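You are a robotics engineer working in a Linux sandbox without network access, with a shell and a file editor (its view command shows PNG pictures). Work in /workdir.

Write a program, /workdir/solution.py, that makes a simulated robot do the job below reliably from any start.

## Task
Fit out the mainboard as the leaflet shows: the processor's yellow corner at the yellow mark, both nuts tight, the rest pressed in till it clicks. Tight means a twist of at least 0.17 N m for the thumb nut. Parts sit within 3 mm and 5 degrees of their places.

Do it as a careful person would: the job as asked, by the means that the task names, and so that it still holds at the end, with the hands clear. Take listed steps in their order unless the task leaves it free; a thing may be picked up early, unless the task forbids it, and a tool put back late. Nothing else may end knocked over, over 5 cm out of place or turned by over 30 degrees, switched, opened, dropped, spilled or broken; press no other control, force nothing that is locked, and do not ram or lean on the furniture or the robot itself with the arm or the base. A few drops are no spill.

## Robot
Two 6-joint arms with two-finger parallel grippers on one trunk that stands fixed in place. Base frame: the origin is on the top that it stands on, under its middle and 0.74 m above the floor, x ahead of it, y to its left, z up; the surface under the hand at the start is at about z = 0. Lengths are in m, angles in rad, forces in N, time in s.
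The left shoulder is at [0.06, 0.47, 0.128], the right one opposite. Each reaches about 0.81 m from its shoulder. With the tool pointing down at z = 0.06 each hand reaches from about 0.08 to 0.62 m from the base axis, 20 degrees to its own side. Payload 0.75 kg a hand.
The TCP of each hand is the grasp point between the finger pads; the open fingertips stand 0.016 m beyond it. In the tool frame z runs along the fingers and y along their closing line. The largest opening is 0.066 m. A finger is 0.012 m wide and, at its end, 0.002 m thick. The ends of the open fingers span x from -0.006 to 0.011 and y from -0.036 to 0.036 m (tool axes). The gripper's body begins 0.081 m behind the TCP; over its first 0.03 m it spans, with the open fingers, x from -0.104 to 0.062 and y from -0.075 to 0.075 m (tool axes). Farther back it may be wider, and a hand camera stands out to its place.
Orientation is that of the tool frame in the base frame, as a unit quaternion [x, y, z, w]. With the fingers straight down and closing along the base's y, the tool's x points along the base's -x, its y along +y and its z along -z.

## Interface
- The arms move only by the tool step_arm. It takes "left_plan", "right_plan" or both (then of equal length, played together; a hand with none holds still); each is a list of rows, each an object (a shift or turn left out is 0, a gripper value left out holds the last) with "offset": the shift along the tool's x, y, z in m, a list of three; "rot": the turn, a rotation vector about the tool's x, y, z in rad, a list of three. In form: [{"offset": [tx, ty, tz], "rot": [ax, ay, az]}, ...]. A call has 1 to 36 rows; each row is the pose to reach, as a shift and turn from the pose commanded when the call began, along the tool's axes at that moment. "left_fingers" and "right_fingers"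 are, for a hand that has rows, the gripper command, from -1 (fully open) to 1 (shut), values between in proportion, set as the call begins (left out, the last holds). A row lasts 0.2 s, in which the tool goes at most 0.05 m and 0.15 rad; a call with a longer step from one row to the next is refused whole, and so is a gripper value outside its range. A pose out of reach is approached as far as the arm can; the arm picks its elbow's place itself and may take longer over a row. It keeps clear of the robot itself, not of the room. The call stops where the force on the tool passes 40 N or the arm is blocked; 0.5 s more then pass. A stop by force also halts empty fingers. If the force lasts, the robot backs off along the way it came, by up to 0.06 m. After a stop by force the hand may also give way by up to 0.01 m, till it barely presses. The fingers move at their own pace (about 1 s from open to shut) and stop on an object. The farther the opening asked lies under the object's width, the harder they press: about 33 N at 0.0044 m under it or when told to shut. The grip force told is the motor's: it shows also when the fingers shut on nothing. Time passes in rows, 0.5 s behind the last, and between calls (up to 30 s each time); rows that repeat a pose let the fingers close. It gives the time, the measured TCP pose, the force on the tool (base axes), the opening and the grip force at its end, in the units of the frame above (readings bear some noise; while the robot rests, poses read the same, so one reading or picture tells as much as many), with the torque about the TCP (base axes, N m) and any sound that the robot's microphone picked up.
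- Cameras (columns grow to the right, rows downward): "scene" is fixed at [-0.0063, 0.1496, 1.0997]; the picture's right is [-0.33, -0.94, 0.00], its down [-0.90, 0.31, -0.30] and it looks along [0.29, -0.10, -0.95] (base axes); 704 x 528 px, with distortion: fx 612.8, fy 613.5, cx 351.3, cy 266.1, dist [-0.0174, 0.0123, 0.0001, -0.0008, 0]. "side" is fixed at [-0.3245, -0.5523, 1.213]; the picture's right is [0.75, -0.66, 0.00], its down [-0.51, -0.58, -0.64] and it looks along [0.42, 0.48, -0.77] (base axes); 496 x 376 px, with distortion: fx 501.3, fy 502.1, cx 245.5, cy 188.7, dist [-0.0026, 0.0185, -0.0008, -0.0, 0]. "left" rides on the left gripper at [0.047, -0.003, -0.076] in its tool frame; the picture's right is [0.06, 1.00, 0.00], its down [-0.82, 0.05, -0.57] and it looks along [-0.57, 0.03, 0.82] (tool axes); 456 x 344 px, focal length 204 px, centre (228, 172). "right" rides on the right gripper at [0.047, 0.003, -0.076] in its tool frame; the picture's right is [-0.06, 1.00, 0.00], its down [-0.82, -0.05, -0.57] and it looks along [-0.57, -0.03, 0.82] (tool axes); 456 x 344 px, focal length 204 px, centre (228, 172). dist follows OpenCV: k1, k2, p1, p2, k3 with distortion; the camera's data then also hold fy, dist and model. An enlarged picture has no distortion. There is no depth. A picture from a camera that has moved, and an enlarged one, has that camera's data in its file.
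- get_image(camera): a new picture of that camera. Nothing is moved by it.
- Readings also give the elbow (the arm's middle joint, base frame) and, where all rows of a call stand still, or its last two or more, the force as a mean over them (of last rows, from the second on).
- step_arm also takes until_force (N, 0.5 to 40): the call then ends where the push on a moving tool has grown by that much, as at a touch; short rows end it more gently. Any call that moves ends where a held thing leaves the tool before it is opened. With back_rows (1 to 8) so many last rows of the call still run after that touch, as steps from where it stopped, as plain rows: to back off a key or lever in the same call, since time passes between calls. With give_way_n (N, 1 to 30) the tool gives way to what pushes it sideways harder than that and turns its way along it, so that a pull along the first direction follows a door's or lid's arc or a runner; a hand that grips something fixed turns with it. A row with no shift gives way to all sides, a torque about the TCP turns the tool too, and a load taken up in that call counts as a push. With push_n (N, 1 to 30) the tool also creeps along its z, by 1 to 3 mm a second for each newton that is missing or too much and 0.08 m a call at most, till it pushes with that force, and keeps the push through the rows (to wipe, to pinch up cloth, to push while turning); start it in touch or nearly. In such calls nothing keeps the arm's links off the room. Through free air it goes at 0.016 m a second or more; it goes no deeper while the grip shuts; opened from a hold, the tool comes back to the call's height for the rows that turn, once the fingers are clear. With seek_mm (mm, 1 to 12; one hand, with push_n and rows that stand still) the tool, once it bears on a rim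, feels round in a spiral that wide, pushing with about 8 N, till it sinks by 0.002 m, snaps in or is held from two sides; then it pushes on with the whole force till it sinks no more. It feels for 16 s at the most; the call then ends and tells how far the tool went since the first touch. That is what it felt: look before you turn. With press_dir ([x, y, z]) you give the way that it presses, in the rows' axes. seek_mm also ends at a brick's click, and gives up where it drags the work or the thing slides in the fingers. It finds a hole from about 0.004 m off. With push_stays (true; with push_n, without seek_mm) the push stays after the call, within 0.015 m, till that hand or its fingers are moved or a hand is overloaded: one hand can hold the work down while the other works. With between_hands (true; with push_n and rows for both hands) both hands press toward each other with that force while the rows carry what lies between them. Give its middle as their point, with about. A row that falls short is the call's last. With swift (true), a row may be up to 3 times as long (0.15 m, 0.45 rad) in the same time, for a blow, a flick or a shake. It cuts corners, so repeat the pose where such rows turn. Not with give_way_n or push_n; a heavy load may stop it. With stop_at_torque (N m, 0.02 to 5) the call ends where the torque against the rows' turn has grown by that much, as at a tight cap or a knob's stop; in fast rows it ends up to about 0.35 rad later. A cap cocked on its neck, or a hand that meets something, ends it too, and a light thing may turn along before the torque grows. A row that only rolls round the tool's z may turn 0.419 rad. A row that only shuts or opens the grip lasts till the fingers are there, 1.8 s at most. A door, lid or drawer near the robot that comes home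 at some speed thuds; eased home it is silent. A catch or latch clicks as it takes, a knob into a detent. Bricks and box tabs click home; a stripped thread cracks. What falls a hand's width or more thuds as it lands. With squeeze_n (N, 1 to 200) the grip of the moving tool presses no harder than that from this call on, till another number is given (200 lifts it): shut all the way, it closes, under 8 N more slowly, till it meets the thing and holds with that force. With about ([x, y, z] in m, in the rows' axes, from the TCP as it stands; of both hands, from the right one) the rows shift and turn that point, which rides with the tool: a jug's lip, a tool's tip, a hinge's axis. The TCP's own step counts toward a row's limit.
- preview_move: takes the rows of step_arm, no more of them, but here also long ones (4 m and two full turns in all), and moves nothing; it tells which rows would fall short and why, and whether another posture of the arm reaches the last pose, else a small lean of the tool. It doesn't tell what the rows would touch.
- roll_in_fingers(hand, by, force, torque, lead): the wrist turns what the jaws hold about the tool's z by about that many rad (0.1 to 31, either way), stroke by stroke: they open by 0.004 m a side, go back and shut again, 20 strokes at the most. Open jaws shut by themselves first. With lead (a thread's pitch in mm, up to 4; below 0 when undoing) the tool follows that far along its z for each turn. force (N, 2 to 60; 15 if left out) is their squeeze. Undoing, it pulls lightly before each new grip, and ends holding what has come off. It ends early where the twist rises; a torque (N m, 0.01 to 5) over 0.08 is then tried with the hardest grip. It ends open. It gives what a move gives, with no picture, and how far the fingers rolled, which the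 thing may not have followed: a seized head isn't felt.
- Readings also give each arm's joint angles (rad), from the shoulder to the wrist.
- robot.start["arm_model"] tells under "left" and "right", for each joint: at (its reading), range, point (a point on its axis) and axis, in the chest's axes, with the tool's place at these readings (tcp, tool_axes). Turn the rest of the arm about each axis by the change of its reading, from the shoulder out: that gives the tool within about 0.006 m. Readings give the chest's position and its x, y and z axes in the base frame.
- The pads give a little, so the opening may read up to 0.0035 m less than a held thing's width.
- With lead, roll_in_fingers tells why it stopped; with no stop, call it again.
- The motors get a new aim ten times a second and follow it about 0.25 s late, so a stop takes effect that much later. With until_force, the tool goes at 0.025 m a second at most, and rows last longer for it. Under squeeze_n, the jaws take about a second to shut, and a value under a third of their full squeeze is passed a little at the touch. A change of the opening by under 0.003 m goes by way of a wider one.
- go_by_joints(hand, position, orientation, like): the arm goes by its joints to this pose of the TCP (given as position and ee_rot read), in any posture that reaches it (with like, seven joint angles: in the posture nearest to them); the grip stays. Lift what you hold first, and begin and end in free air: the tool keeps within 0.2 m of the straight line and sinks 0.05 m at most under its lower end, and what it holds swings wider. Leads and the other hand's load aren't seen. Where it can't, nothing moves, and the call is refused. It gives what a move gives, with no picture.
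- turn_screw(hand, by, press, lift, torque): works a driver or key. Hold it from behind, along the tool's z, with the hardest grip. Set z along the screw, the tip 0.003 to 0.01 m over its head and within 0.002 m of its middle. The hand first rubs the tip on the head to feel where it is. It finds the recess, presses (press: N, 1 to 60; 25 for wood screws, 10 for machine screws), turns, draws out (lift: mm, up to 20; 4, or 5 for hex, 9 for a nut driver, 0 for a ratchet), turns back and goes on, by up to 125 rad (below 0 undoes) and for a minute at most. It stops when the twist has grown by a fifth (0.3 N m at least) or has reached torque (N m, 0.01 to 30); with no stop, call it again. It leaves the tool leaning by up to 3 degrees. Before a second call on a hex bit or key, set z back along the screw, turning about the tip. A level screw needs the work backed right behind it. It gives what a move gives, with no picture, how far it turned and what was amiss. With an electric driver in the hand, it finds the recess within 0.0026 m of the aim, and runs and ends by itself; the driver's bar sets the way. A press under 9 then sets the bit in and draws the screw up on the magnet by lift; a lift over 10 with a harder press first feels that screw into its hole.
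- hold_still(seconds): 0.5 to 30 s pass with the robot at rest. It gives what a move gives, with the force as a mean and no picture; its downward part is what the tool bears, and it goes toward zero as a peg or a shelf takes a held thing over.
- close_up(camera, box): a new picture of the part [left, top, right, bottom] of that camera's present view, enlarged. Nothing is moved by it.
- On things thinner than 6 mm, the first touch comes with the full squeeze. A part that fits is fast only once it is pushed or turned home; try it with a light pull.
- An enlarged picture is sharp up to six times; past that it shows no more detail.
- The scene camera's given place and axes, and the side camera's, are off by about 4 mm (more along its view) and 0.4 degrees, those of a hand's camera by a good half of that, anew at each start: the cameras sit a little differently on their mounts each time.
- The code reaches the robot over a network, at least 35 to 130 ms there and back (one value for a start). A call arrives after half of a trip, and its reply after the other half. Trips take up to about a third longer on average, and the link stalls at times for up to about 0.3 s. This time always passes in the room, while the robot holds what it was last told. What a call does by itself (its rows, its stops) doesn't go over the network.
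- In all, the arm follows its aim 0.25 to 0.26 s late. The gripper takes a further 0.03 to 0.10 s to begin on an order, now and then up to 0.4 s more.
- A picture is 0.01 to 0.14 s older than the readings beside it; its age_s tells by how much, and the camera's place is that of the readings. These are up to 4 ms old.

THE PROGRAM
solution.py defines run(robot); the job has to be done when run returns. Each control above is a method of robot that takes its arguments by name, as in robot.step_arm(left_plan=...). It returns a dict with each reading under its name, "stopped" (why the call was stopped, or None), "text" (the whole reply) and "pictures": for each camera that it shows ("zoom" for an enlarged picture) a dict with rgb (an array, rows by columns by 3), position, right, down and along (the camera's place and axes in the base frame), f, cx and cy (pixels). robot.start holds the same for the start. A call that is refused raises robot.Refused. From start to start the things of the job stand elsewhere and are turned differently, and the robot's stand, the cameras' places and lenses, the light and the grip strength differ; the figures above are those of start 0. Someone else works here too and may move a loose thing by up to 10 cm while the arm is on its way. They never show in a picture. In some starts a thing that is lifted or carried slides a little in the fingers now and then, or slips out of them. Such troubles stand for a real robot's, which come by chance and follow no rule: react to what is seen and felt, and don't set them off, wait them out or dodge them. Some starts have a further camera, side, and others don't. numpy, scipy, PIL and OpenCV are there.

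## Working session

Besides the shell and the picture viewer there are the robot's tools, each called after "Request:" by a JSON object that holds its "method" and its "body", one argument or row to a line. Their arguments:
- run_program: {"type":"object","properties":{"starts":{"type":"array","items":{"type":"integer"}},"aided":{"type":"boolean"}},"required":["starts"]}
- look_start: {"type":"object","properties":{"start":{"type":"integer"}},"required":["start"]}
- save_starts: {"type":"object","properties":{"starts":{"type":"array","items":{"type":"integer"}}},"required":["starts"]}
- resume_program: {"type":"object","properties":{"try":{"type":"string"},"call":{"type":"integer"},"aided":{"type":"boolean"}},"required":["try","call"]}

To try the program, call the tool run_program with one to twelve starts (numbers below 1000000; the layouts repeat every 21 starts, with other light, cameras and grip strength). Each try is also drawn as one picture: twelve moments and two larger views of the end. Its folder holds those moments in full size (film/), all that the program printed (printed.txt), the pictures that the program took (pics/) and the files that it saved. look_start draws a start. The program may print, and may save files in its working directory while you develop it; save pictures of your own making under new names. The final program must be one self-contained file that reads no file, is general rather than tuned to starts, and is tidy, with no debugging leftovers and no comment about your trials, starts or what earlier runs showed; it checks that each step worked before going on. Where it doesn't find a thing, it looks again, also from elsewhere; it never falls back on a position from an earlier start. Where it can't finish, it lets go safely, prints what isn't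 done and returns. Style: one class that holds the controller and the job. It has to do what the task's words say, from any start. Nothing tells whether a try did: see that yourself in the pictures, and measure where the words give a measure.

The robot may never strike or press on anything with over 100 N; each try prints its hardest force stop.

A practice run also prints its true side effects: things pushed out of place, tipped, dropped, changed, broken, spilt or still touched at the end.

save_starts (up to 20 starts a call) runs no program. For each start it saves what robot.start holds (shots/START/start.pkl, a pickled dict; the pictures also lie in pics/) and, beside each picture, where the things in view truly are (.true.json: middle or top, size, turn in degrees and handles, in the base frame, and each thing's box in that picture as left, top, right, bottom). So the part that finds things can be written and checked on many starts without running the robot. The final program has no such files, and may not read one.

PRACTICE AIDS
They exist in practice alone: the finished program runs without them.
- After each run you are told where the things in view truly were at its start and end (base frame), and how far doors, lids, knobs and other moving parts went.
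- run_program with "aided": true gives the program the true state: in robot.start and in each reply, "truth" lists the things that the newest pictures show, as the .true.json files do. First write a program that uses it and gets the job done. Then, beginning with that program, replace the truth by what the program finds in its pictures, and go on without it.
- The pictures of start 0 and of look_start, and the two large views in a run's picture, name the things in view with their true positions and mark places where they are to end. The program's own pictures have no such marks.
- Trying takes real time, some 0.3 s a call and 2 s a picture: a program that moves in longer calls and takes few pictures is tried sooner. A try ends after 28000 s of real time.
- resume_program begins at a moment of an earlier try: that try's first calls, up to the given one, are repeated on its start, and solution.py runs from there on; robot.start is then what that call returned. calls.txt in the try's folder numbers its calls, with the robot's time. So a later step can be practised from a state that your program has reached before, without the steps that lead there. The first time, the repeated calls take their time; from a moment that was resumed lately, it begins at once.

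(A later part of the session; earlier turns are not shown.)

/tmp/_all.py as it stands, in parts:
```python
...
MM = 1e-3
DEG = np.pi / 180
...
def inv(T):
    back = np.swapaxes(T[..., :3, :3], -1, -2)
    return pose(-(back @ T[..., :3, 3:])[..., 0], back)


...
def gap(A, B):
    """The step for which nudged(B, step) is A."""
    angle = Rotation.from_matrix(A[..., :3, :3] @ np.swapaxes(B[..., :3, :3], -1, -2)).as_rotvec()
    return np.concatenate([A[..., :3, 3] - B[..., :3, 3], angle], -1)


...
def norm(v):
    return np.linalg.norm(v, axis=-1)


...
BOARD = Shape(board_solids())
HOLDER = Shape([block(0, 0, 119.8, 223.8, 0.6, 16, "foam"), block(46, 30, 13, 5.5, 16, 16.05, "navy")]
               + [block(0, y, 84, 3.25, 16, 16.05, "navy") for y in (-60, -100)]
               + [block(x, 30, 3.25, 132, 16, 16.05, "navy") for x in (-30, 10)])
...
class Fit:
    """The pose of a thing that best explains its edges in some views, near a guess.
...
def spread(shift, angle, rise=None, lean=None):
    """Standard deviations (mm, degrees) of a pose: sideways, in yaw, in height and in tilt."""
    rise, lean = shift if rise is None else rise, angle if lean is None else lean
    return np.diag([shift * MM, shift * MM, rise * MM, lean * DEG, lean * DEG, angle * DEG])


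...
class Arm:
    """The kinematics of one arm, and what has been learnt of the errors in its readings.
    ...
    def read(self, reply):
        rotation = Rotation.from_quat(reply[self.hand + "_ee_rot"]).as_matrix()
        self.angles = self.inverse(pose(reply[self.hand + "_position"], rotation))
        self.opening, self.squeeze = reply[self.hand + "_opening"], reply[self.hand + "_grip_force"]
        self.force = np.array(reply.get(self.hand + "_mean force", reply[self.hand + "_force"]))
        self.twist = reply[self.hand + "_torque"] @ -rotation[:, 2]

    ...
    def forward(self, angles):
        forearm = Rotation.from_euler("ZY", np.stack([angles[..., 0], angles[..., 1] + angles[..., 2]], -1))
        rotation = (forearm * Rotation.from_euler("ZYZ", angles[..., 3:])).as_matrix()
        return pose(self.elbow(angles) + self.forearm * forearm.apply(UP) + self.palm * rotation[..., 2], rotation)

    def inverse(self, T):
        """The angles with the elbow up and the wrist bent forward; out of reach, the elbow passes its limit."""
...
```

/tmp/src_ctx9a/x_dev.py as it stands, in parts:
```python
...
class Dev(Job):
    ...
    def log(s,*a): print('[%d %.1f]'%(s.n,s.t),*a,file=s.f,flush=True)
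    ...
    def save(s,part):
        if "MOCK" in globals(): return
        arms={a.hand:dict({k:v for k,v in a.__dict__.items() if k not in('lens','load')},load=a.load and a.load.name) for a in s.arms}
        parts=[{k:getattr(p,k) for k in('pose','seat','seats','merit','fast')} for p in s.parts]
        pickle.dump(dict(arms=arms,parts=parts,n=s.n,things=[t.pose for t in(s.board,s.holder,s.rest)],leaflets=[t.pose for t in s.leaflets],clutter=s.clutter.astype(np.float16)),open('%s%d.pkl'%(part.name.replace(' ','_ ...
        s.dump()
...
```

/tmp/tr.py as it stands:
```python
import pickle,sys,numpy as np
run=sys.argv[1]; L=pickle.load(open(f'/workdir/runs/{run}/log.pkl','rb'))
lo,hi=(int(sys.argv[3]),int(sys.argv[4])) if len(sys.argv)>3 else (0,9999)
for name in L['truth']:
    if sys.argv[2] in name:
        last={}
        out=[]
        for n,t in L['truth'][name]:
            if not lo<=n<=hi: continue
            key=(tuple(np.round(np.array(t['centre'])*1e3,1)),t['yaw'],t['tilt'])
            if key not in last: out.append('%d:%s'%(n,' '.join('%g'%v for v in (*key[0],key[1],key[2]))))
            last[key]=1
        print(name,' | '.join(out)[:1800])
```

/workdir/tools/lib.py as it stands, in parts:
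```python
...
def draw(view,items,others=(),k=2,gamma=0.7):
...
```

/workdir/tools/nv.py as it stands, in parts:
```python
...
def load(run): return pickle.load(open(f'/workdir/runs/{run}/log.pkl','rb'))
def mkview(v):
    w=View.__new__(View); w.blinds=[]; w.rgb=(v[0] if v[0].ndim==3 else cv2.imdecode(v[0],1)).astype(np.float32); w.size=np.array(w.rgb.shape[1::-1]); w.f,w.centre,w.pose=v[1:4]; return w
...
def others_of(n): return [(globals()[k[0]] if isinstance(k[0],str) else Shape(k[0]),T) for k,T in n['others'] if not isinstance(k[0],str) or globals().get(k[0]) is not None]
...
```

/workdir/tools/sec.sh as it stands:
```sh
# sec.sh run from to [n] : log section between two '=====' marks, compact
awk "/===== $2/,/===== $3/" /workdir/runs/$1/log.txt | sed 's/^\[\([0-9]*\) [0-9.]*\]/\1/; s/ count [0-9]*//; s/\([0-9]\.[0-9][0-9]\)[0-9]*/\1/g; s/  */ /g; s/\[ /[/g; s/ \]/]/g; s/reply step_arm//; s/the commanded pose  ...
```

View /tmp/a.png

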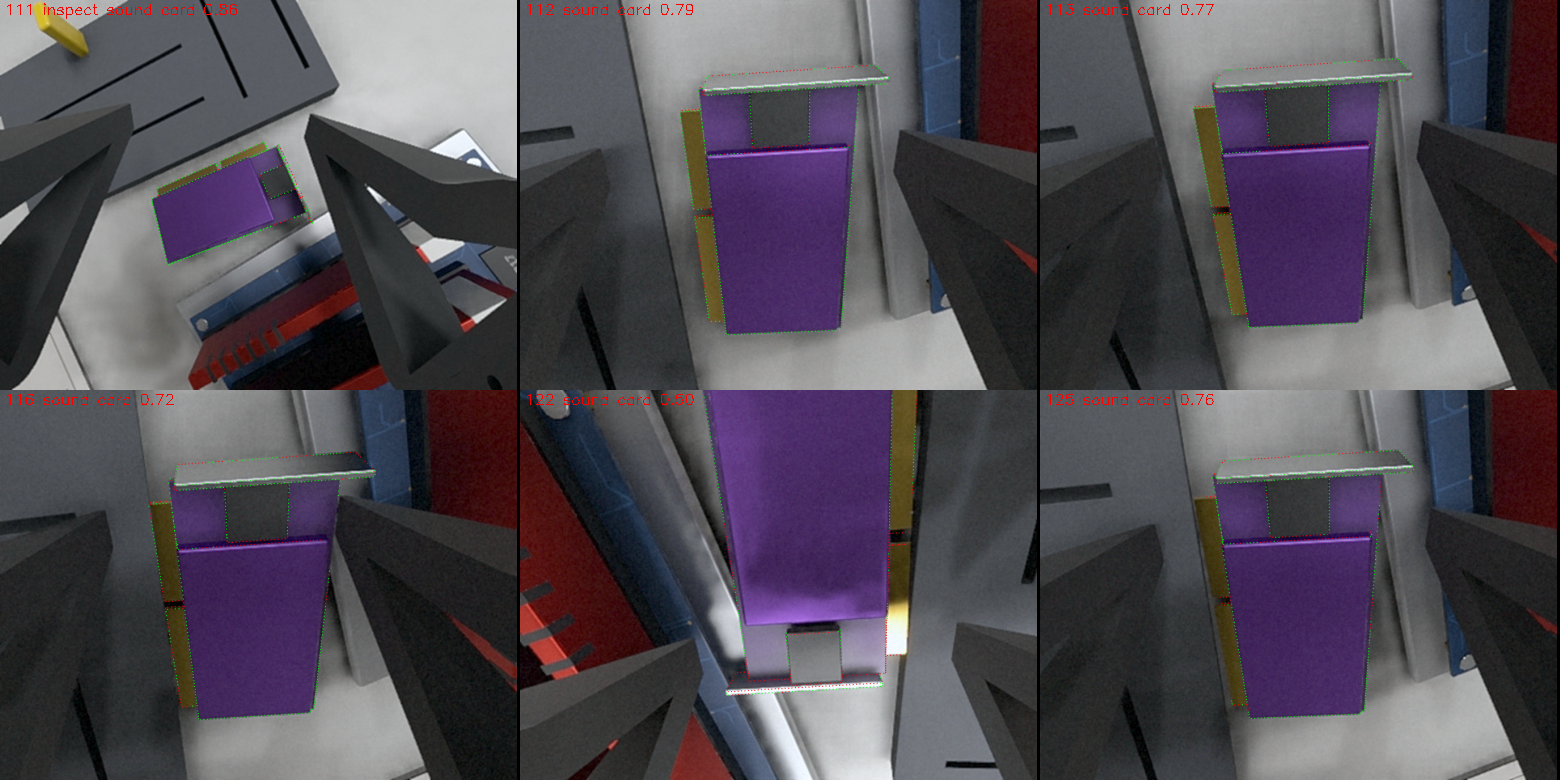

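```bash
cd /workdir; grep spot runs/037_start*/log.txt | cut -c1-110; for i in 0 2 4 27; do python3 /tmp/tr.py 037_start$i "card holder" | cut -c1-300; python3 /tmp/tr.py 037_start$i "mainboard" | cut -c1-300; done; python3 - <<'EOF'
exec(open('/workdir/tools/nv.py').read().split("if __name__")[0])
N=load('037_start0')['notes']; ims=[]
for i in (111,113,122):
    n=N[i]; v=mkview(n['views'][-1]); o=others_of(n)
    ims.append(draw(v,[x for x in o if x[0] in(HOLDER,BOARD)],[x for x in o if x[0] not in(HOLDER,BOARD)]))
save(ims,3,w=520)
EOF
```

```text
runs/037_start0/log.txt:[12 7.1] spot 39 0.73 0.63 [295.88 186.05] -88.23162278098644
runs/037_start0/log.txt:[12 7.1] spot 6 0.49 0.53 [343.62 -47.03] -98.31599716015731
runs/037_start0/log.txt:[649 1068.8] spot 39 0.48 0.42 [296.1  185.81] -88.29359853798815
runs/037_start0/log.txt:[649 1068.8] spot 6 0.78 0.68 [340.41 -32.22] -104.79279158704405
runs/037_start0/log.txt:[718 1240.7] spot 39 0.48 0.42 [296.12 185.83] -88.29046389860035
runs/037_start0/log.txt:[718 1240.7] spot 6 0.62 0.75 [339.62 -38.76] -100.41460084636235
runs/037_start2/log.txt:[9 10.0] spot 39 0.68 0.65 [384.14 170.15] -86.77240449891254
runs/037_start2/log.txt:[9 10.0] spot 6 0.59 0.42 [378.17 -69.42] -92.07392415853974
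runs/037_start2/log.txt:[501 809.4] spot 39 0.52 0.50 [384.28 170.19] -86.82744786190277
runs/037_start2/log.txt:[501 809.4] spot 6 0.69 0.63 [378.14 -69.76] -92.13705168189784
runs/037_start2/log.txt:[772 1166.6] spot 39 0.52 0.49 [384.28 170.13] -86.8369339173927
runs/037_start2/log.txt:[772 1166.6] spot 6 0.69 0.65 [378.21 -69.74] -92.12940215135842
runs/037_start27/log.txt:[12 9.6] spot 39 0.50 0.52 [165.71 145.45] 81.5417207242861
runs/037_start27/log.txt:[12 9.6] spot 6 0.27 0.38 [265.06 -76.33] -179.60252459803988
runs/037_start27/log.txt:[23 44.4] spot 39 0.25 0.16 [248.14 137.78] 84.8065221776277
runs/037_start27/log.txt:[23 44.4] spot 6 0.37 0.71 [355.51 -82.87] -90.19657476522555
runs/037_start4/log.txt:[12 9.9] spot 39 0.60 0.66 [266.38 187.9 ] -88.32533016926443
runs/037_start4/log.txt:[12 9.9] spot 6 0.40 0.39 [353.23  -5.23] -95.5197507478324
runs/037_start4/log.txt:[23 40.5] spot 39 0.60 0.66 [266.39 187.94] -88.33438639131374
runs/037_start4/log.txt:[23 40.5] spot 6 0.40 0.39 [361.85  -6.1 ] 84.4253446240046
card holder 13:341 -50 8 -98 0 | 604:341 -49 8 -98 0 | 605:337 -35 8 -105 0 | 618:337 -34 8 -105 0 | 619:338 -34 8 -105 0 | 622:338 -35 8 -105 0 | 661:336 -38 8 -104 0 | 676:338 -32 8 -104 0 | 678:338 -33 8 -104 0 | 687:339 -31 8 -104 0 | 690:338 -36 8 -102 0 | 691:337 -41 8 -100 0 | 772:336 -39 8 -
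mainboard test rig 1:294 184 26 -88 0
card holder 10:361 -74 8 -92 0 | 1037:360 -72 8 -92 0
mainboard test rig 1:366 165 26 -87 0 | 815:366 164 26 -87 0
card holder 24:355 -7 8 -96 0 | 842:354 -5 8 -96 0
mainboard test rig 1:269 185 26 -89 0
card holder 25:347 -65 8 -90 0 | 411:347 -64 8 -90 0 | 778:343 -57 8 -90 0
mainboard test rig 1:161 158 26 81 0
```

View /tmp/a.png

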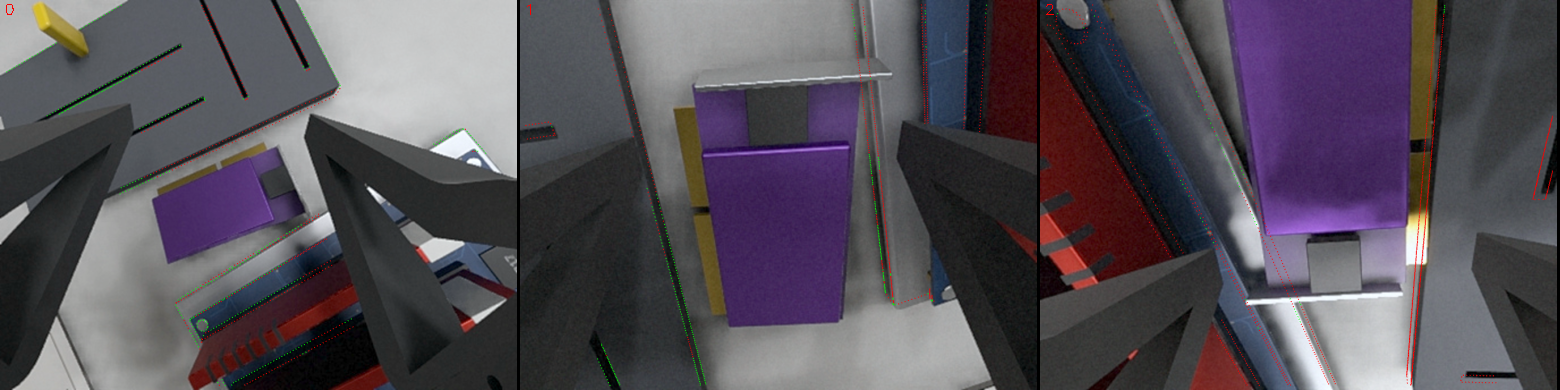

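```bash
cd /workdir; bash tools/sec.sh 037_start2 "second memory module 0" "second memory module 2" 30; bash tools/sec.sh 037_start2 "sound card 0" "sound card 1" 45;  bash tools/sec.sh 037_start2 "sound card 1" "heat sink 0" 95 | grep -v "fit .* board"
```

```text
467 ===== second memory module 0
469 fit 80 inspect second memory module score 0.52
469 merits [0.45 0.4 0.27 0.22] [-0.19 1.14 -0.26 0.01 -0. -0.]
472 fit 81 second memory module score 0.62
474 fit 82 second memory module score 0.57
477 at grasp [0.64 0.38 -1. -0.28 -0.12 0.16] [-2.7 8.6 -1.]
478 gripped 0.00 33.7 width 0.00
482 fit 83 held second memory module score 0.60
482 firm 0.57 loose 0.60 wild 0.64 [-0.78 0.84 -1.84 -0.88 -1.22 -0.16]
482 fit 84 board score 0.28
482 TROUBLE the board is not where it was seen
489 ===== second memory module 1
491 fit 85 inspect second memory module score 0.29
491 merits [0.02 0.18 0.02 0.16] [-4.88 -0.97 1.45 -15.44 -17.34 -2.55]
493 fit 86 inspect second memory module score 0.06
493 merits [0.02 -0.02 0.03 -0.] [-1.02 3.33 0.01 -1.66 0.41 178.52]
501 spot 39 0.52 0.50 [384.28 170.19] -86.82
501 spot 6 0.69 0.63 [378.14 -69.76] -92.13
501 identify False second memory module 0.41 (array([429., 405., 5.]), array([-0. , 1. , 0.1]))
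503 fit 87 inspect second memory module score 0.64
503 merits [0.6 0.54 0.43 0.38 0.08 0.04 0.08 0.04] [0.86 -1.59 0.47 -5.36 -4.09 -0.09]
503 TROUBLE neither hand can take it
503 ===== second memory module 2
511 ===== sound card 0
513 fit 92 inspect sound card score 0.58
513 merits [0.49 0.44 0.29 0.3 0.32 0.25 0.2 0.15] [0.76 0.86 -2.55 -1.14 2.26 0.09]
516 fit 93 sound card score 0.74
518 fit 94 sound card score 0.69
520 at grasp [-0.1 0.16 -0.75 0.21 0.05 0.15] [-1.7 -4.5 0.2]
521 gripped 0.04 33.1 width 0.05
524 fit 95 held sound card score 0.68
524 firm 0.68 loose 0.68 wild 0.68 [0.01 0.05 -0.12 -0.26 0.05 -0.31]
524 take over [0. 0. 27.] [0. 0. -1.] (np.float64(0.01), np.float64(0.00))
527 fit 96 sound card score 0.90
529 fit 97 sound card score 0.82
532 at grasp [2.96 1.32 -1.19 0.37 -1.02 0.04] [-1. 2.2 -0.4]
533 gripped 0.00 33.2 width 0.00
540 fit 98 held sound card score 0.56
540 firm 0.56 loose 0.58 wild 0.53 [0.58 2.03 -0.61 -0.05 -0.1 -0.6]
540 fit 99 board score 0.70
546 fit 100 held sound card score 0.50
546 firm 0.50 loose 0.53 wild 0.53 [0.18 0.18 -0.57 -0.3 -0.1 0.05]
546 fit 101 board score 0.74
552 touch [3.5 -5.47 4.64 -1.2 -0.76 -0.39] [-0.3 -0.9 2.2]
555 touch [4.5 -3.45 6.74 -1.05 -1.1 -0.63] [-1.5 -1. 8.5]
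558 touch [3.07 -0.85 5.65 -0.73 -1.27 -0.46] [-0.5 -0.4 7.2]
561 touch [3.17 -0.24 6.06 -0.81 -1.19 -0.3] [-0.7 0.3 5.1]
564 touch [1.7 -0.37 5.31 -0.8 -0.86 -0.3] [1.3 -1. 9.2]
567 touch [2.67 -1.57 5.96 -1.13 -0.86 -0.31] [1. 0.1 5.4]
567 RETRY
571 fit 102 held sound card score 0.65
571 firm 0.65 loose 0.68 wild 0.68 [-0.13 0.12 0.33 -0.23 -0.04 -0.12]
571 fit 103 board score 0.62
577 fit 104 held sound card score 0.59
577 firm 0.52 loose 0.59 wild 0.59 [1.72 0.55 -1.7 -0.66 1.98 0.]
577 fit 105 board score 0.73
583 touch [2.76 -4.65 3.96 -1.07 -0.82 0.03] [-1.2 0.2 2.9]
586 touch [3.16 -2.28 7.59 -1.01 -1.08 -0.06] [-0.6 0.9 7.3]
589 touch [1.77 -0.59 6.9 -1. -0.94 -0.3] [-2.1 2.4 7.7]
592 touch [1.61 -0.4 6.66 -0.76 -1.02 -0.29] [0.8 2.7 8.9]
595 touch [3.11 -2.24 7.21 -1.09 -1.01 -0.14] [-1.3 0.8 7.6]
598 touch [2.87 -1.18 7.28 -0.92 -1.01 -0.38] [1.2 0.1 4.1]
598 RETRY
602 fit 106 held sound card score 0.72
602 firm 0.72 loose 0.71 wild 0.70 [-0.55 -0.36 1.42 0.53 0.02 -0.02]
602 fit 107 board score 0.61
608 fit 108 held sound card score 0.60
608 firm 0.60 loose 0.61 wild 0.64 [-0.15 -0.17 0.32 0.28 0.02 0.01]
760 ===== sound card 1
762 fit 126 inspect sound card score 0.04
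762 merits [0.02 -0.01 0.01 -0.01] [-9.29 -1.57 -0.01 0. -0. 2.99]
764 fit 127 inspect sound card score 0.04
764 merits [0.02 0.01 0.02 0.] [-5.03 2.12 0.02 -0.31 0.93 -177.01]
772 spot 39 0.52 0.49 [384.28 170.13] -86.83
772 spot 6 0.69 0.65 [378.21 -69.74] -92.12
772 identify False sound card 0.19 (array([137., -28., 7.]), array([-0., 1., -0.]))
774 fit 128 inspect sound card score 0.89
774 merits [0.85 0.79 0.6 0.53 0.33 0.27 0.16 0.11] [-0.46 1.58 -1.8 0.3 2.01 0.14]
777 fit 129 sound card score 0.67
779 fit 130 sound card score 0.65
780 at grasp [-0.44 -0.53 -0.08 0.18 0.23 0.19] [0. -0.9 0.5]
781 gripped 0.04 33.1 width 0.05
784 fit 131 held sound card score 0.75
784 firm 0.75 loose 0.75 wild 0.75 [0.07 -0.46 -0.01 -0.22 -0.06 0.11]
784 take over [0. 0. 27.] [0. 0. -1.] (np.float64(0.01), np.float64(0.00))
787 fit 132 sound card score 0.92
789 fit 133 sound card score 0.85
792 at grasp [1.14 -0.12 0.21 0.01 -0.13 0.17] [-2.1 3.4 -1.]
793 gripped 0.00 33.3 width 0.00
799 fit 134 held sound card score 0.69
799 firm 0.61 loose 0.69 wild 0.70 [1.58 0.25 2.23 -0.06 0.78 -0.33]
805 fit 136 held sound card score 0.67
805 firm 0.67 loose 0.67 wild 0.67 [-0.02 -0.08 -0.1 0.06 0.01 0.04]
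811 touch [1.94 0.15 6.11 0.09 -0.44 -0.18] [0. -0.3 5.9]
814 touch [0.7 -0.06 6. 0.25 -0.44 0.23] [-1.2 0.3 6.1]
815 bear 5.0 [0.54 0.08 5.07 -0.06 0.05 -0.1] [-2.4 4.4 8.]
816 bear 11.0 [0.81 -0.07 3.94 0.02 -0.19 0.07] [-0.4 -0.1 10.7]
817 bear 17.0 [0.81 -0.05 3.37 -0.06 0.05 0.07] [-0.5 2.6 17.9]
818 bear 23.0 [1.23 -0.38 1.85 0.03 -0.03 -0.08] [3.4 -2.2 20.]
825 fit 139 seated sound card score 0.65
825 SEATED sound card 0.65 [0.64 0.09 1.78 0.72 0.43 0.08]
833 thumbs 8.5 [0.92 0.13 2.14 0.12 -0.12 0.07] [-1.24 2.27 9.7]
834  None | heard: snap
834 thumbs 17.0 [0.42 0.02 0.67 0.11 0.11 0.07] [0.4 -0.07 19.49]
839 fit 142 seated sound card score 0.63
839 SEATED sound card 0.63 [0.54 -0.28 0.23 0.09 -0.15 -0.06]
839 ===== network card 0
841 fit 143 inspect network card score 0.81
841 merits [0.79 0.72 0.54 0.48 0.25 0.2 0.12 0.08] [1.15 0.5 -1.89 -2.21 -0.68 0.11]
844 fit 144 network card score 0.80
846 fit 145 network card score 0.73
848 at grasp [0.64 -0.12 -0.49 -0.19 -0.14 -0.32] [0.2 1.1 2.1]
849 gripped 0.04 32.7 width 0.05
852 fit 146 held network card score 0.75
852 firm 0.75 loose 0.75 wild 0.75 [-0.72 0.37 -0.36 -0.07 -0.07 0.38]
852 take over [0. 0. 27.] [-0.1 0. -0.99] (np.float64(0.01), np.float64(0.00))
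855 fit 147 network card score 0.93
857 fit 148 network card score 0.90
860 at grasp [-8.69 -3.52 -2.96 0.41 0.17 -1.23] [0.2 12.5 7.7]
861 gripped 0.00 32.7 width 0.00
861 TROUBLE the fingers did not get hold of it
872 ===== network card 1
874 fit 149 inspect network card score 0.82
874 merits [0.79 0.72 0.57 0.52 0.3 0.25 0.11 0.06] [-2.02 2.76 -3.76 -3.23 -0.6 1.8]
877 fit 150 network card score 0.79
879 fit 151 network card score 0.72
882 at grasp [-0.52 -1.55 -4.27 -0.12 0.07 0.15] [-1.3 -5.8 -0.9]
883 gripped 0.04 32.6 width 0.05
884  stopped in row 6 (right hand): the held thing left the tool;  | stopped in row 6 (right hand): the held thing left the tool; 
884 TROUBLE it has slipped out of the fingers
884 ===== network card 2
887 fit 152 inspect network card score 0.58
887 merits [0.53 0.47 0.29 0.23 0.21 0.16 0.1 0.05] [-3.83 -3.48 -1.24 -0.32 -1.19 1.09]
890 fit 153 network card score 0.76
892 fit 154 network card score 0.72
895 at grasp [-0.27 0.94 0.84 0.17 0.03 0.13] [-1.1 -5.7 -0.8]
896 gripped 0.04 32.4 width 0.05
899 fit 155 held network card score 0.75
899 firm 0.75 loose 0.76 wild 0.76 [-0.82 0.25 -0.65 -0.21 -0.1 0.28]
899 take over [12. 0. 27.] [0. 0. -1.] (np.float64(0.02), np.float64(0.00))
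902 fit 156 network card score 0.92
904 fit 157 network card score 0.95
907 at grasp [-0.93 -0.53 1.09 -0.09 0.05 -0.13] [1.2 -0.8 -2.2]
908 gripped 0.00 33.0 width 0.00
915 fit 158 held network card score 0.68
915 firm 0.66 loose 0.68 wild 0.68 [-0.57 0.26 -0.67 -0.45 -1.72 0.32]
921 fit 160 held network card score 0.61
921 firm 0.61 loose 0.61 wild 0.61 [0.01 0.01 0.14 -0.05 -0.03 -0.08]
924 touch [0.44 1.19 5.48 0.19 -0.2 0.1] [1.3 -0.4 2.]
927 touch [0.58 0.72 4.97 0.1 -0.28 0.1] [-0.3 -1.6 1.8]
928 bear 5.0 [0.23 0.51 4.68 -0.05 0.05 0.1] [-3.1 3. 8.]
929 bear 11.0 [0.31 0.38 4.5 0.02 -0.2 0.1] [1.8 -2.5 13.2]
930 bear 17.0 [-0.08 0.33 4.17 -0.05 0.05 0.1] [-1.3 2.9 18.]
931 bear 23.0 [-0.29 0.33 3.6 0.02 -0.2 0.02] [1.4 -0.9 20.9]
938 fit 163 seated network card score 0.60
```

```bash
cd /workdir; cat > tools/calls.py <<'EOF'
import pickle,sys,numpy as np
np.set_printoptions(precision=0,suppress=True,linewidth=200)
L=pickle.load(open(f'/workdir/runs/{sys.argv[1]}/log.pkl','rb')); lo,hi=int(sys.argv[2]),int(sys.argv[3]); C=L['calls']
for a,b in zip(C,C[1:]):
    if lo<=a[0]<=hi: print(a[0],' '.join('%s=%.2f'%kv for kv in a[2].items() if isinstance(kv[1],(int,float))),(a[4]-b[3])*1e3,np.round(a[4]*100),a[5])
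EOF
python3 tools/calls.py 037_start2 505 556; python3 - <<'EOF'
import pickle
L=pickle.load(open('/workdir/runs/037_start2/log.pkl','rb'))
print([c[6] for c in L['calls'] if c[0]==537][0])
EOF
```

```text
506 left_fingers=-1.00 [-1. 32. 13. -5.  6.  1.] [-13.  37. 169. -32. 154. -81.] [ 6. -0. -1.]
508 left_fingers=-1.00 [-5. 22. 23.  4. -4.  5.] [  1.  62. 145. -44. 189. -54.] [-7. -0.  1.]
510 left_fingers=-1.00 [ 0. 25. 16. -9. -3. 10.] [-30.  46. 156.   4. 177. -24.] [0. 0. 1.]
512 left_fingers=-1.00 [ -4.   4.  20. -31.  20.  14.] [-110.   40.  179. -124.   86. -122.] [ 1. -1.  2.]
514  [-48.  36.  -6.  21.   4. -24.] [ 78. -59. 184.   5. 185.   3.] [3. 2. 3.]
515 right_fingers=-1.00 [-48.  33.  -2.  22.   4. -25.] [ 78. -59. 184.   5. 185.   3.] [2. 1. 2.]
517 right_fingers=-1.00 [-47.  33.  -1.  22.   4. -25.] [ 78. -59. 184.   5. 185.   3.] [2. 0. 2.]
519 right_fingers=-1.00 [-47.  33.  -1.  22.   4. -24.] [ 78. -59. 184.   5. 185.   3.] [3. 1. 1.]
520  [-47.  32.  -0.  22.   4. -24.] [ 78. -59. 184.   5. 185.   3.] [2. 0. 2.]
521 right_fingers=1.00 [-45.  33.  -1.  21.   6. -23.] [ 78. -59. 184.   5. 185.   3.] [2. 1. 1.]
522  [-45.  33.  -0.  21.   6. -23.] [ 78. -59. 184.   5. 185.   3.] [1. 0. 1.]
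523  [-42.  33.  -0.  21.   5. -20.] [ 79. -59. 184.   5. 185.   3.] [1. 0. 1.]
525 left_fingers=-1.00 [ 10.  10.  13. -31.  24.  17.] [-77. -14. 198. -65.  78. 237.] [0. 0. 2.]
526 left_fingers=-1.00 [  6.   4.  16. -39.  18.  20.] [-95.  -9. 200. -73.  65. 264.] [0. 0. 2.]
528 left_fingers=0.61 [ 10.   5.  34. -50.  23.  33.] [-98.   1. 196. -76.  61. 267.] [-2.  4. -1.]
530 left_fingers=0.61 [  3.   5.  30. -41.  23.  29.] [-104.   10.  193.  -79.   52.  269.] [-2.  5. -1.]
531  [ -5.  14.  28. -48.  21.  30.] [-103.   10.  193.  -80.   52.  269.] [-1.  3. -2.]
532  [ -1.  14.  23. -33.  17.  18.] [-103.   10.  192.  -78.   52.  268.] [-1.  2. -0.]
533 left_fingers=1.00 [  1.  15.  23. -44.  22.  30.] [-103.   10.  192.  -80.   52.  269.] [-1.  3.  0.]
534 right_fingers=-1.00 [  1.  14.  23. -47.  21.  27.] [-103.   10.  192.  -80.   52.  269.] [-2.  2.  0.]
535  [  0.  14.  22. -46.  21.  26.] [-103.   10.  192.  -80.   52.  269.] [-2.  1.  0.]
536  [  0.  15.  20. -44.  22.  28.] [-103.   10.  192.  -79.   52.  269.] [ 0. -1.  0.]
537  [ -0.  15.  20. -44.  22.  27.] [-103.   10.  192.  -79.   52.  269.] [ 0. -0.  0.]
538  [ -6.   6.  16. -32.   3.  27.] [-90.   7. 192.  -0. 109.  61.] [ 0. -1.  1.]
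541  [  5.   7.  15. -39.   1.  28.] [-90.  11. 197.  -1. 102.  62.] [1. 0. 3.]
542  [  1.  22.  17. -35.   2.  28.] [-91.  11. 197.  -0. 102.  62.] [ 2. -2.  0.]
543  [ -7.  15.  24. -37.   1.  29.] [-90.  11. 197.  -1. 102.  62.] [-1.  1. -0.]
544  [ -5.  12.  27. -37.  -0.  29.] [-90.  11. 197.  -1. 102.  62.] [-2.  1.  1.]
547  [  5.  30.  11. -40.   7.  33.] [-91.  11. 197.  -0. 100.  61.] [ 4. -5. -1.]
548  [  6.  30.  12. -40.   5.  35.] [-91.  11. 198.  -0. 100.  61.] [ 4. -5.  1.]
549  [  5.  30.  11. -40.   6.  34.] [-91.  11. 198.  -0. 100.  61.] [ 4. -4.  0.]
550  [  4.  30.  11. -40.   7.  34.] [-91.  11. 198.  -0. 100.  61.] [ 5. -3. -1.]
551  [  4.  22.  16. -40.   0.  34.] [-91.  11. 198.  -0.  99.  61.] [ 4. -4. -0.]
552  [  1.   9.  12. -42.   8.  34.] [-91.  12. 199.  -0.  98.  61.] [-0. -1.  2.]
553  [  1.  26.  31. -35.   4.  28.] [-91.  11. 199.  -3. 100.  63.] [-0. -0.  0.]
554  [ -9.   7.  31. -38.   4.  36.] [-90.  11. 198.  -0. 100.  62.] [-4.  4. -1.]
555  [-11.   4.  12. -44.  10.  36.] [-91.  12. 198.  -1.  98.  62.] [-2. -1.  8.]
556  [ -1.  27.  32. -32.   4.  26.] [-91.  11. 198.  -3.  99.  64.] [ 0.  0. -1.]
time: 903.6
left_position: [0.2475, 0.0174, 0.1513]
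left_ee_rot: [0.92, 0.002, 0.008, 0.392]
left_force: [-0.3, 0.5, 0.7]
left_mean force: [0.1, -0.03, 0.14]
left_torque: [0.07, 0.04, -0.03]
left_opening: 0.0079
left_grip_force: 32.7
left_joint angles: [1.033, 0.101, 0.0, 1.922, 0.792, 0.522, -2.684]
left_elbow: [0.106, 0.393, 0.4199]
right_position: [0.1865, -0.5983, 0.3026]
right_ee_rot: [0.358, 0.934, 0.015, -0.002]
right_force: [1.2, -1.1, -1.0]
right_mean force: [0.79, -0.41, -1.54]
right_torque: [0.01, -0.04, 0.09]
right_opening: 0.0659
right_grip_force: 0.0
right_joint angles: [-0.82, -0.543, 0.0, 1.82, 0.026, 1.881, -0.082]
right_elbow: [-0.011, -0.394, 0.4161]
right joints allow a turn about the tool's z of: [3.142, -2.967]
chest position: [-0.0001, -0.0, 0.128]
chest axes: [[1.0, 0.0, 0.0], [0.0, 1.0, 0.0], [0.0, 0.0, 1.0]]
```

```bash
cd /workdir; C=3 W=520 python3 tools/nv.py 037_start2 84:0 84:1 87 148 037_start0 141:0 $(grep -B1 "BOARD MOVED" runs/037_start0/log.txt | grep fit | head -1 | awk '{print $4}'):0
```

```text
(no output)
```

View /tmp/a.png

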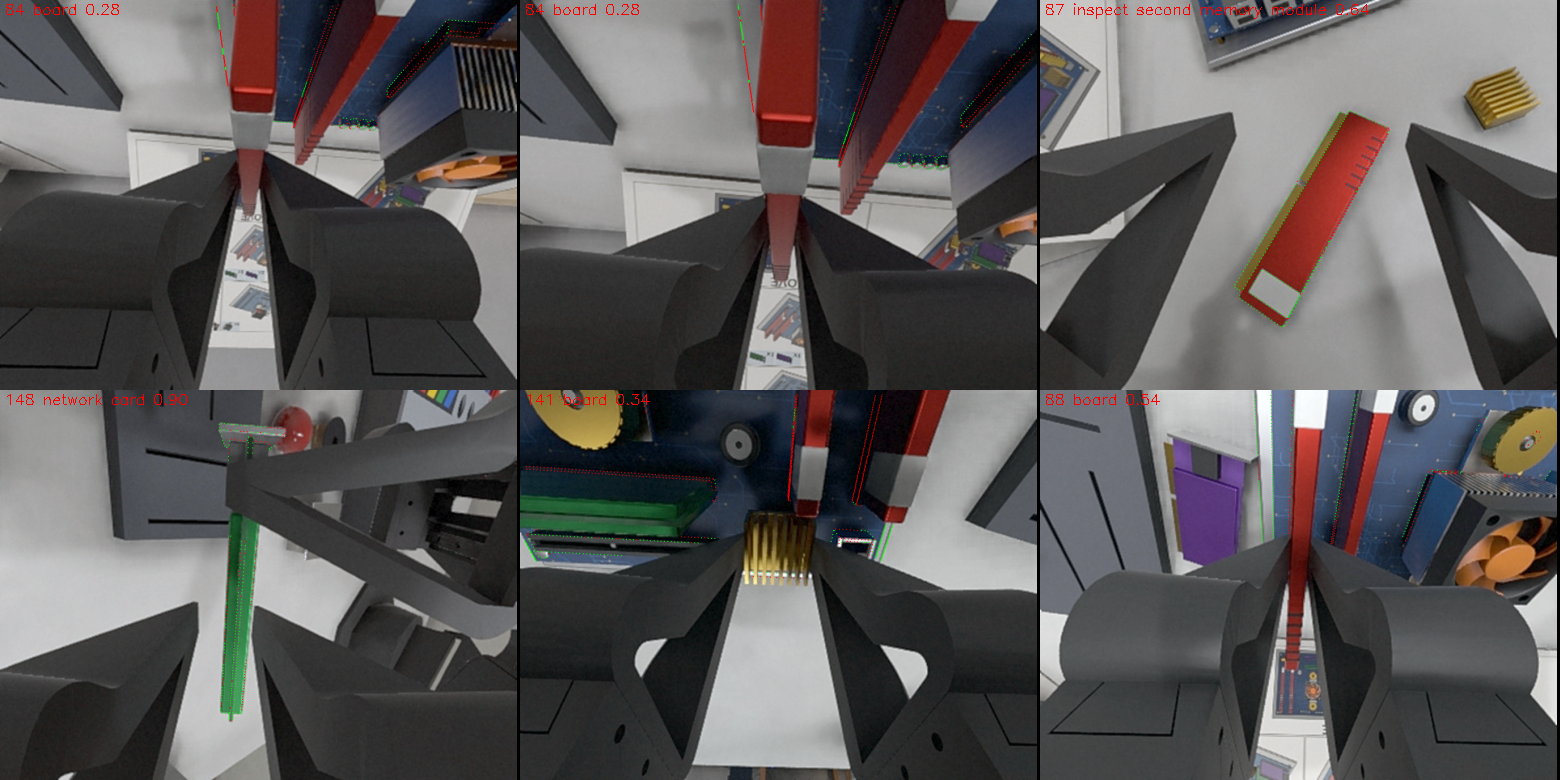

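```bash
cd /workdir; python3 - <<'EOF'
import pickle,numpy as np
L=pickle.load(open('/workdir/runs/037_start2/log.pkl','rb'))
for c in L['calls']:
    if c[0] in(510,512,514): print(c[0],[l for l in c[6].splitlines() if not l.startswith(('right','chest'))],np.round(c[3],3))
EOF
sed -n '512,516p' runs/037_start2/calls.txt | cut -c1-400; cat > /tmp/sync.py <<'EOF'
import pickle,sys,numpy as np
np.set_printoptions(precision=0,suppress=True,linewidth=200)
for r in sys.argv[1:]:
    C=pickle.load(open(f'/workdir/runs/{r}/log.pkl','rb'))['calls']; out=[]
    for a,b in zip(C,C[1:]):
        d=(a[4]-b[3])*1e3
        if abs(d[0])>16 or abs(d[5])>22 or abs(d[4])>17: out.append(a[0])
    runs=[]; 
    for n in out:
        if runs and n-runs[-1][1]<8: runs[-1][1]=n
        else: runs.append([n,n])
    print(r,runs)
EOF
python3 /tmp/sync.py 037_start{0,2,4,27}
```

```text
510 ['time: 838.4', 'left_position: [0.3839, 0.3802, 0.0802]', 'left_ee_rot: [0.028, 0.946, 0.106, -0.304]', 'left_force: [-0.1, 1.2, 0.6]', 'left_mean force: [0.28, 0.41, 1.44]', 'left_torque: [-0.02, 0.0, 0.03]', 'left_opening: 0.0659', 'left_grip_force: 0.1', 'left_joint angles: [0.297, 0.464, 0.0, 1.559, -0.044, 1.773, 0.241]', 'left_elbow: [0.239, 0.415, 0.3699]', "left joints allow a turn about the tool's z of: [3.142, -2.793]"] [ 0.011  0.596  1.431 -0.444  1.898 -0.55 ]
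512 ['time: 845.6', 'left_position: [0.1571, -0.0364, 0.0947]', 'left_ee_rot: [-0.407, 0.789, -0.221, -0.404]', 'left_force: [0.3, -1.2, 2.4]', 'left_mean force: [1.22, -0.79, 2.32]', 'left_torque: [0.06, 0.02, -0.05]', 'left_opening: 0.0659', 'left_grip_force: 0.1', 'left_joint angles: [1.101, 0.396, 0.0, 1.785, 1.241, 0.857, 1.223]', 'left_elbow: [0.137, 0.3182, 0.382]', "left joints allow a turn about the tool's z of: [4.189, -1.745]"] [-0.296  0.439  1.542  0.053  1.776 -0.252]
514 ['time: 853.0', 'left_position: [0.1787, 0.6021, 0.3056]', 'left_ee_rot: [-0.373, 0.927, 0.032, 0.01]', 'left_force: [2.3, 0.4, 2.8]', 'left_mean force: [2.78, 1.64, 3.3]', 'left_torque: [0.01, -0.08, 0.03]', 'left_opening: 0.0659', 'left_grip_force: 0.0', 'left_joint angles: [-0.78, -0.586, 0.0, 1.84, -0.054, 1.847, -0.031]', 'left_elbow: [-0.0232, 0.388, 0.411]', "left joints allow a turn about the tool's z of: [2.967, -2.967]"] [-1.097  0.392  1.766 -1.211  0.836 -1.236]
512 845.6 s step_arm
513 845.7 s close_up
514 853.0 s step_arm
515 859.6 s step_arm
516 859.6 s close_up
037_start0 [[2, 2], [13, 33], [135, 135], [267, 267], [280, 299], [526, 536], [597, 604], [639, 639], [764, 764], [776, 776], [788, 788]]
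037_start2 [[2, 2], [269, 269], [307, 307], [321, 321], [348, 354], [486, 492], [512, 753], [785, 785], [858, 906], [916, 916], [956, 978], [1014, 1020], [1031, 1031], [1043, 1048], [1058, 1066], [1090, 1090]]
037_start4 [[2, 2], [13, 13], [28, 28], [54, 74], [176, 176], [293, 294], [334, 334], [349, 356], [367, 379], [548, 558], [568, 568], [589, 589], [607, 607], [762, 762], [780, 780], [858, 859]]
037_start27 [[13, 13], [140, 140], [158, 163], [180, 188], [197, 197], [210, 221], [248, 250], [262, 270], [319, 331], [424, 425], [497, 507], [769, 778]]
```

```bash
cd /workdir; cat > /tmp/sy2.py <<'EOF'
exec(open('/workdir/tools/lib.py').read())
np.set_printoptions(precision=0)
for r in ('037_start2','037_start0','037_start4','037_start27'):
    a=Arm('left',pickle.load(open(f'/workdir/runs/{r}/start.pkl','rb')))
    C=pickle.load(open(f'/workdir/runs/{r}/log.pkl','rb'))['calls']
    for p,c,nx in zip(C,C[1:],C[2:]):
        A0,A1,M0,M1=a.forward(c[3]),a.forward(nx[3]),a.forward(p[4]),c[4]
        if norm(gap(A1,A0)[:3])>0.3:
            d=(M1-nx[3])*1e3; h1=(M1-a.inverse(M0@inv(A0)@A1))*1e3; g=gap(M0,A0)
            s=np.array([0,14,10,0,0,0])
            if norm(d-s)>30 or norm(h1-s)<norm(d-s): print(r[4:],c[0],'before %.1f mm %.0f mrad'%(norm(g[:3])*1e3,norm(g[3:])*1e3),(p[4]-c[3])*1e3,'sync',d,'reset',h1)
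EOF
python3 /tmp/sy2.py | sed 's/  */ /g' | head -40
```

```text
start2 512 before 12.8 mm 42 mrad [ 0. 25. 16. -9. -3. 10.] sync [ -4. 4. 20. -31. 20. 14.] reset [-2. -2. 10. 7. -1. 4.]
start2 514 before 10.1 mm 39 mrad [ -4. 4. 20. -31. 20. 14.] sync [-48. 36. -6. 21. 4. -24.] reset [ 5. 6. 6. -13. -2. 7.]
start2 525 before 8.4 mm 44 mrad [-42. 33. -0. 21. 5. -20.] sync [ 10. 10. 13. -31. 24. 17.] reset [ 2. 1. 6. 24. 4. -18.]
start2 773 before 3.1 mm 23 mrad [-2. 21. -8. -1. 9. 5.] sync [-6. -3. 25. -8. 3. 2.] reset [-2. 11. 29. 9. -6. 0.]
start2 785 before 2.7 mm 27 mrad [-11. 16. -2. 8. 10. -3.] sync [ 8. -2. 1. -4. 28. -0.] reset [ 6. -0. 0. 26. 15. -12.]
start2 865 before 22.7 mm 65 mrad [-27. 28. 5. -17. 22. 14.] sync [-66. 20. 2. 26. 12. -20.] reset [ 55. 2. 27. -33. -1. 42.]
start2 873 before 7.0 mm 52 mrad [-72. 21. -10. 30. 16. -25.] sync [-20. 5. 13. -13. 13. 13.] reset [16. 5. 6. 24. -5. 0.]
start2 875 before 14.9 mm 41 mrad [-20. 5. 13. -13. 13. 13.] sync [-73. 22. 3. 24. 12. -30.] reset [-1. 6. 21. -6. 8. 0.]
start2 888 before 9.5 mm 30 mrad [10. 6. 24. 0. 4. 8.] sync [-18. 18. -13. 14. 11. -16.] reset [ 25. 3. 14. -21. 0. 18.]
start2 900 before 1.6 mm 26 mrad [-16. 17. -7. 14. 13. -16.] sync [19. 6. 5. -9. 16. 1.] reset [ 7. 2. 8. 17. -1. -7.]
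start0 34 before 4.2 mm 16 mrad [-20. 10. 5. 9. -1. -18.] sync [ 5. 8. 33. 12. -6. 14.] reset [ 4. -7. 34. 20. -8. 10.]
start0 526 before 14.6 mm 32 mrad [ -1. 11. 21. -18. -5. -4.] sync [-25. 16. -2. 15. -1. -10.] reset [ 17. 22. 5. -20. -9. 23.]
start0 597 before 8.3 mm 23 mrad [ -5. 16. -2. 6. 5. -10.] sync [-21. 8. 2. 9. 2. -20.] reset [ 32. 5. 16. -18. -8. 20.]
start0 639 before 8.6 mm 24 mrad [ 4. 11. 12. 1. -2. -3.] sync [-26. -0. 2. 11. 1. -25.] reset [ -7. 9. 12. -12. -5. -6.]
start0 666 before 2.9 mm 10 mrad [-2. 2. 8. 8. -2. -1.] sync [ 1. 2. 26. 10. -12. -5.] reset [ 1. 2. 7. 17. -4. -13.]
start0 680 before 3.4 mm 11 mrad [ 6. -4. 6. 9. 1. 3.] sync [ 5. 5. 32. 19. -15. 5.] reset [ 3. 10. 5. 23. -5. -4.]
start0 704 before 2.7 mm 11 mrad [ 5. 2. -3. 9. 3. 1.] sync [11. 9. 30. 9. -3. 10.] reset [ 6. 11. 17. 14. -1. 7.]
start0 735 before 2.0 mm 11 mrad [-0. -2. 1. 8. 3. -6.] sync [10. -5. 8. 17. -6. 1.] reset [ 4. -4. 0. 14. -3. 3.]
start0 762 before 18.8 mm 52 mrad [ 2. 25. 25. 3. 1. -10.] sync [ 4. 1. 56. 11. -5. -19.] reset [ -1. -4. -21. 1. 24. -0.]
start4 54 before 7.1 mm 25 mrad [ 9. 6. 17. -8. -13. 10.] sync [-31. 13. 16. 14. 2. -14.] reset [ 2. 4. 17. -13. 7. 10.]
start4 793 before 14.1 mm 49 mrad [ 7. 23. 12. -12. 12. 20.] sync [ 9. -16. 13. -9. 1. 17.] reset [ 3. -7. -1. 42. -12. -21.]
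start4 819 before 17.2 mm 47 mrad [ 4. 29. 17. -8. 0. 9.] sync [ 9. -5. 8. -11. -6. 17.] reset [ 1. -13. -3. 36. -9. -13.]
start4 832 before 16.3 mm 44 mrad [ 3. 26. 18. -7. -1. 10.] sync [ 0. -9. 43. -7. -7. 13.] reset [ 1. -14. 1. 30. 1. -5.]
```

```bash
cd /workdir; python3 - <<'EOF'
import pickle,numpy as np
np.set_printoptions(precision=3,suppress=True,linewidth=200)
for i in (0,1,2,3,5,8,13,17):
    s=pickle.load(open(f'shots/{i}/start.pkl','rb')); print(i,s['left_position'],s['left_ee_rot'],s['right_position'],s['right_ee_rot'])
EOF
grep -rn "go_by_joints" /tmp/x*.py /tmp/src_ctx7a/*.py | head -3 | cut -c1-260; grep -h go_by runs/00[5-9]*/calls.txt | head -3;  grep -h -B1 go_by runs/010_start0/calls.txt | head -8
```

```text
0 [0.2657, 0.3574, 0.3392] [0.0, 1.0, 0.003, -0.007] [0.3946, -0.469, 0.2022] [-0.004, 1.0, -0.001, -0.009]
1 [0.2836, 0.4116, 0.3198] [0.0, 1.0, 0.001, -0.008] [0.3945, -0.4701, 0.2023] [-0.003, 1.0, -0.001, -0.01]
2 [0.3406, 0.3559, 0.2451] [0.0, 1.0, 0.005, -0.009] [0.2871, -0.003, 0.2117] [-0.004, 1.0, -0.01, -0.006]
3 [0.4264, 0.3527, 0.2416] [-0.001, 1.0, 0.003, -0.009] [0.3473, -0.0545, 0.2121] [-0.004, 1.0, -0.01, -0.007]
5 [0.3547, 0.3409, 0.2958] [0.0, 1.0, 0.003, -0.009] [0.2867, -0.0088, 0.2128] [-0.006, 1.0, -0.011, -0.006]
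8 [0.285, 0.3066, 0.3377] [0.001, 1.0, 0.004, -0.008] [0.3506, -0.0317, 0.2123] [-0.004, 1.0, -0.01, -0.007]
13 [0.2854, 0.3071, 0.3277] [0.0, 1.0, 0.006, -0.007] [0.2875, 0.0016, 0.2116] [-0.004, 1.0, -0.01, -0.006]
17 [0.2672, 0.3556, 0.3167] [0.0, 1.0, 0.004, -0.007] [0.3948, -0.4699, 0.2022] [-0.001, 1.0, -0.001, -0.01]
/tmp/x2.py:5:    r=s.call('go_by_joints',hand='left',position=list(a.tool()[:3,3]),orientation=list(Rotation.from_matrix(a.tool()[:3,:3]).as_quat())); 
3 1.7 s go_by_joints
3 1.5 s go_by_joints
2 2.4 s go_by_joints
```

```bash
cd /workdir; cat > /tmp/bf.py <<'EOF'
exec(open('/workdir/tools/nv.py').read().split("if __name__")[0])
np.set_printoptions(precision=1)
for r in ('037_start0','037_start2','037_start4','037_start27'):
    N=load(r)['notes']; B=pickle.load(open(f'/workdir/runs/{r}/cooler0.pkl','rb'))['things'][0]; D=[];S=[]
    for i,n in enumerate(N):
        if n['what']=='board' and i>14:
            g=gap(inv(B)@n['pose'],np.eye(4))/np.r_[[MM]*3,[DEG]*3]; D.append(g); S.append(n['score'])
            if abs(g[:3]).max()>1.4 or n['score']<.45:
                vs=[mkview(v) for v in n['views']]; f=Fit(vs,BOARD,n['pose'],spread(3,1.5),others_of(n),0)
                L=np.kron(np.eye(2),B[:3,:3].T); sd=np.sqrt(np.diag(L@f.covariance@L.T))/np.r_[[MM]*3,[DEG]*3]
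                print(r[4:],i,N[i-1]['what'][:18],'%.2f %d'%(n['score'],f.count),g,'sd',np.round(sd*10))
    print(r,len(D),'rms',np.sqrt(np.mean(np.array(D)**2,0))*10,'scores',np.percentile(S,[0,10,50,90])*100)
EOF
OMP_NUM_THREADS=1 python3 /tmp/bf.py | sed 's/  */ /g'
```

```text
start0 88 held second memory 0.54 496 [-0. -2.5 -0.3 0.2 0.2 -0. ] sd [2. 4. 3. 6. 3. 2.]
start0 141 held heat sink 0.34 934 [-0.5 0.2 -0.3 0.2 0.2 0. ] sd [1. 2. 4. 3. 1. 1.]
037_start0 44 rms [4.3 5.2 4.3 2.9 2. 0.7] scores [34.3 60.4 72.5 79.8]
start2 84 held second memory 0.28 593 [-0.3 0.1 -0.4 -0.3 0.3 0.4] sd [2. 4. 3. 3. 3. 2.]
start2 161 held network card 0.45 481 [ 0.1 0.2 0.1 -0.1 0.3 0. ] sd [1. 2. 3. 2. 2. 1.]
start2 182 seated heat sink 0.44 340 [ 0.6 -0.2 -1.6 0.3 -0.3 0. ] sd [2. 1. 4. 2. 4. 1.]
037_start2 60 rms [2.2 3.7 3.8 3.8 2.3 1. ] scores [27.9 48.7 71.1 81.6]
037_start4 53 rms [3.7 2.5 2.4 2.1 2.1 1. ] scores [52.5 55.5 68.3 81.9]
037_start27 52 rms [3.3 3.7 3.4 2.8 1.8 1. ] scores [47.8 51.8 70.4 85.8]
```

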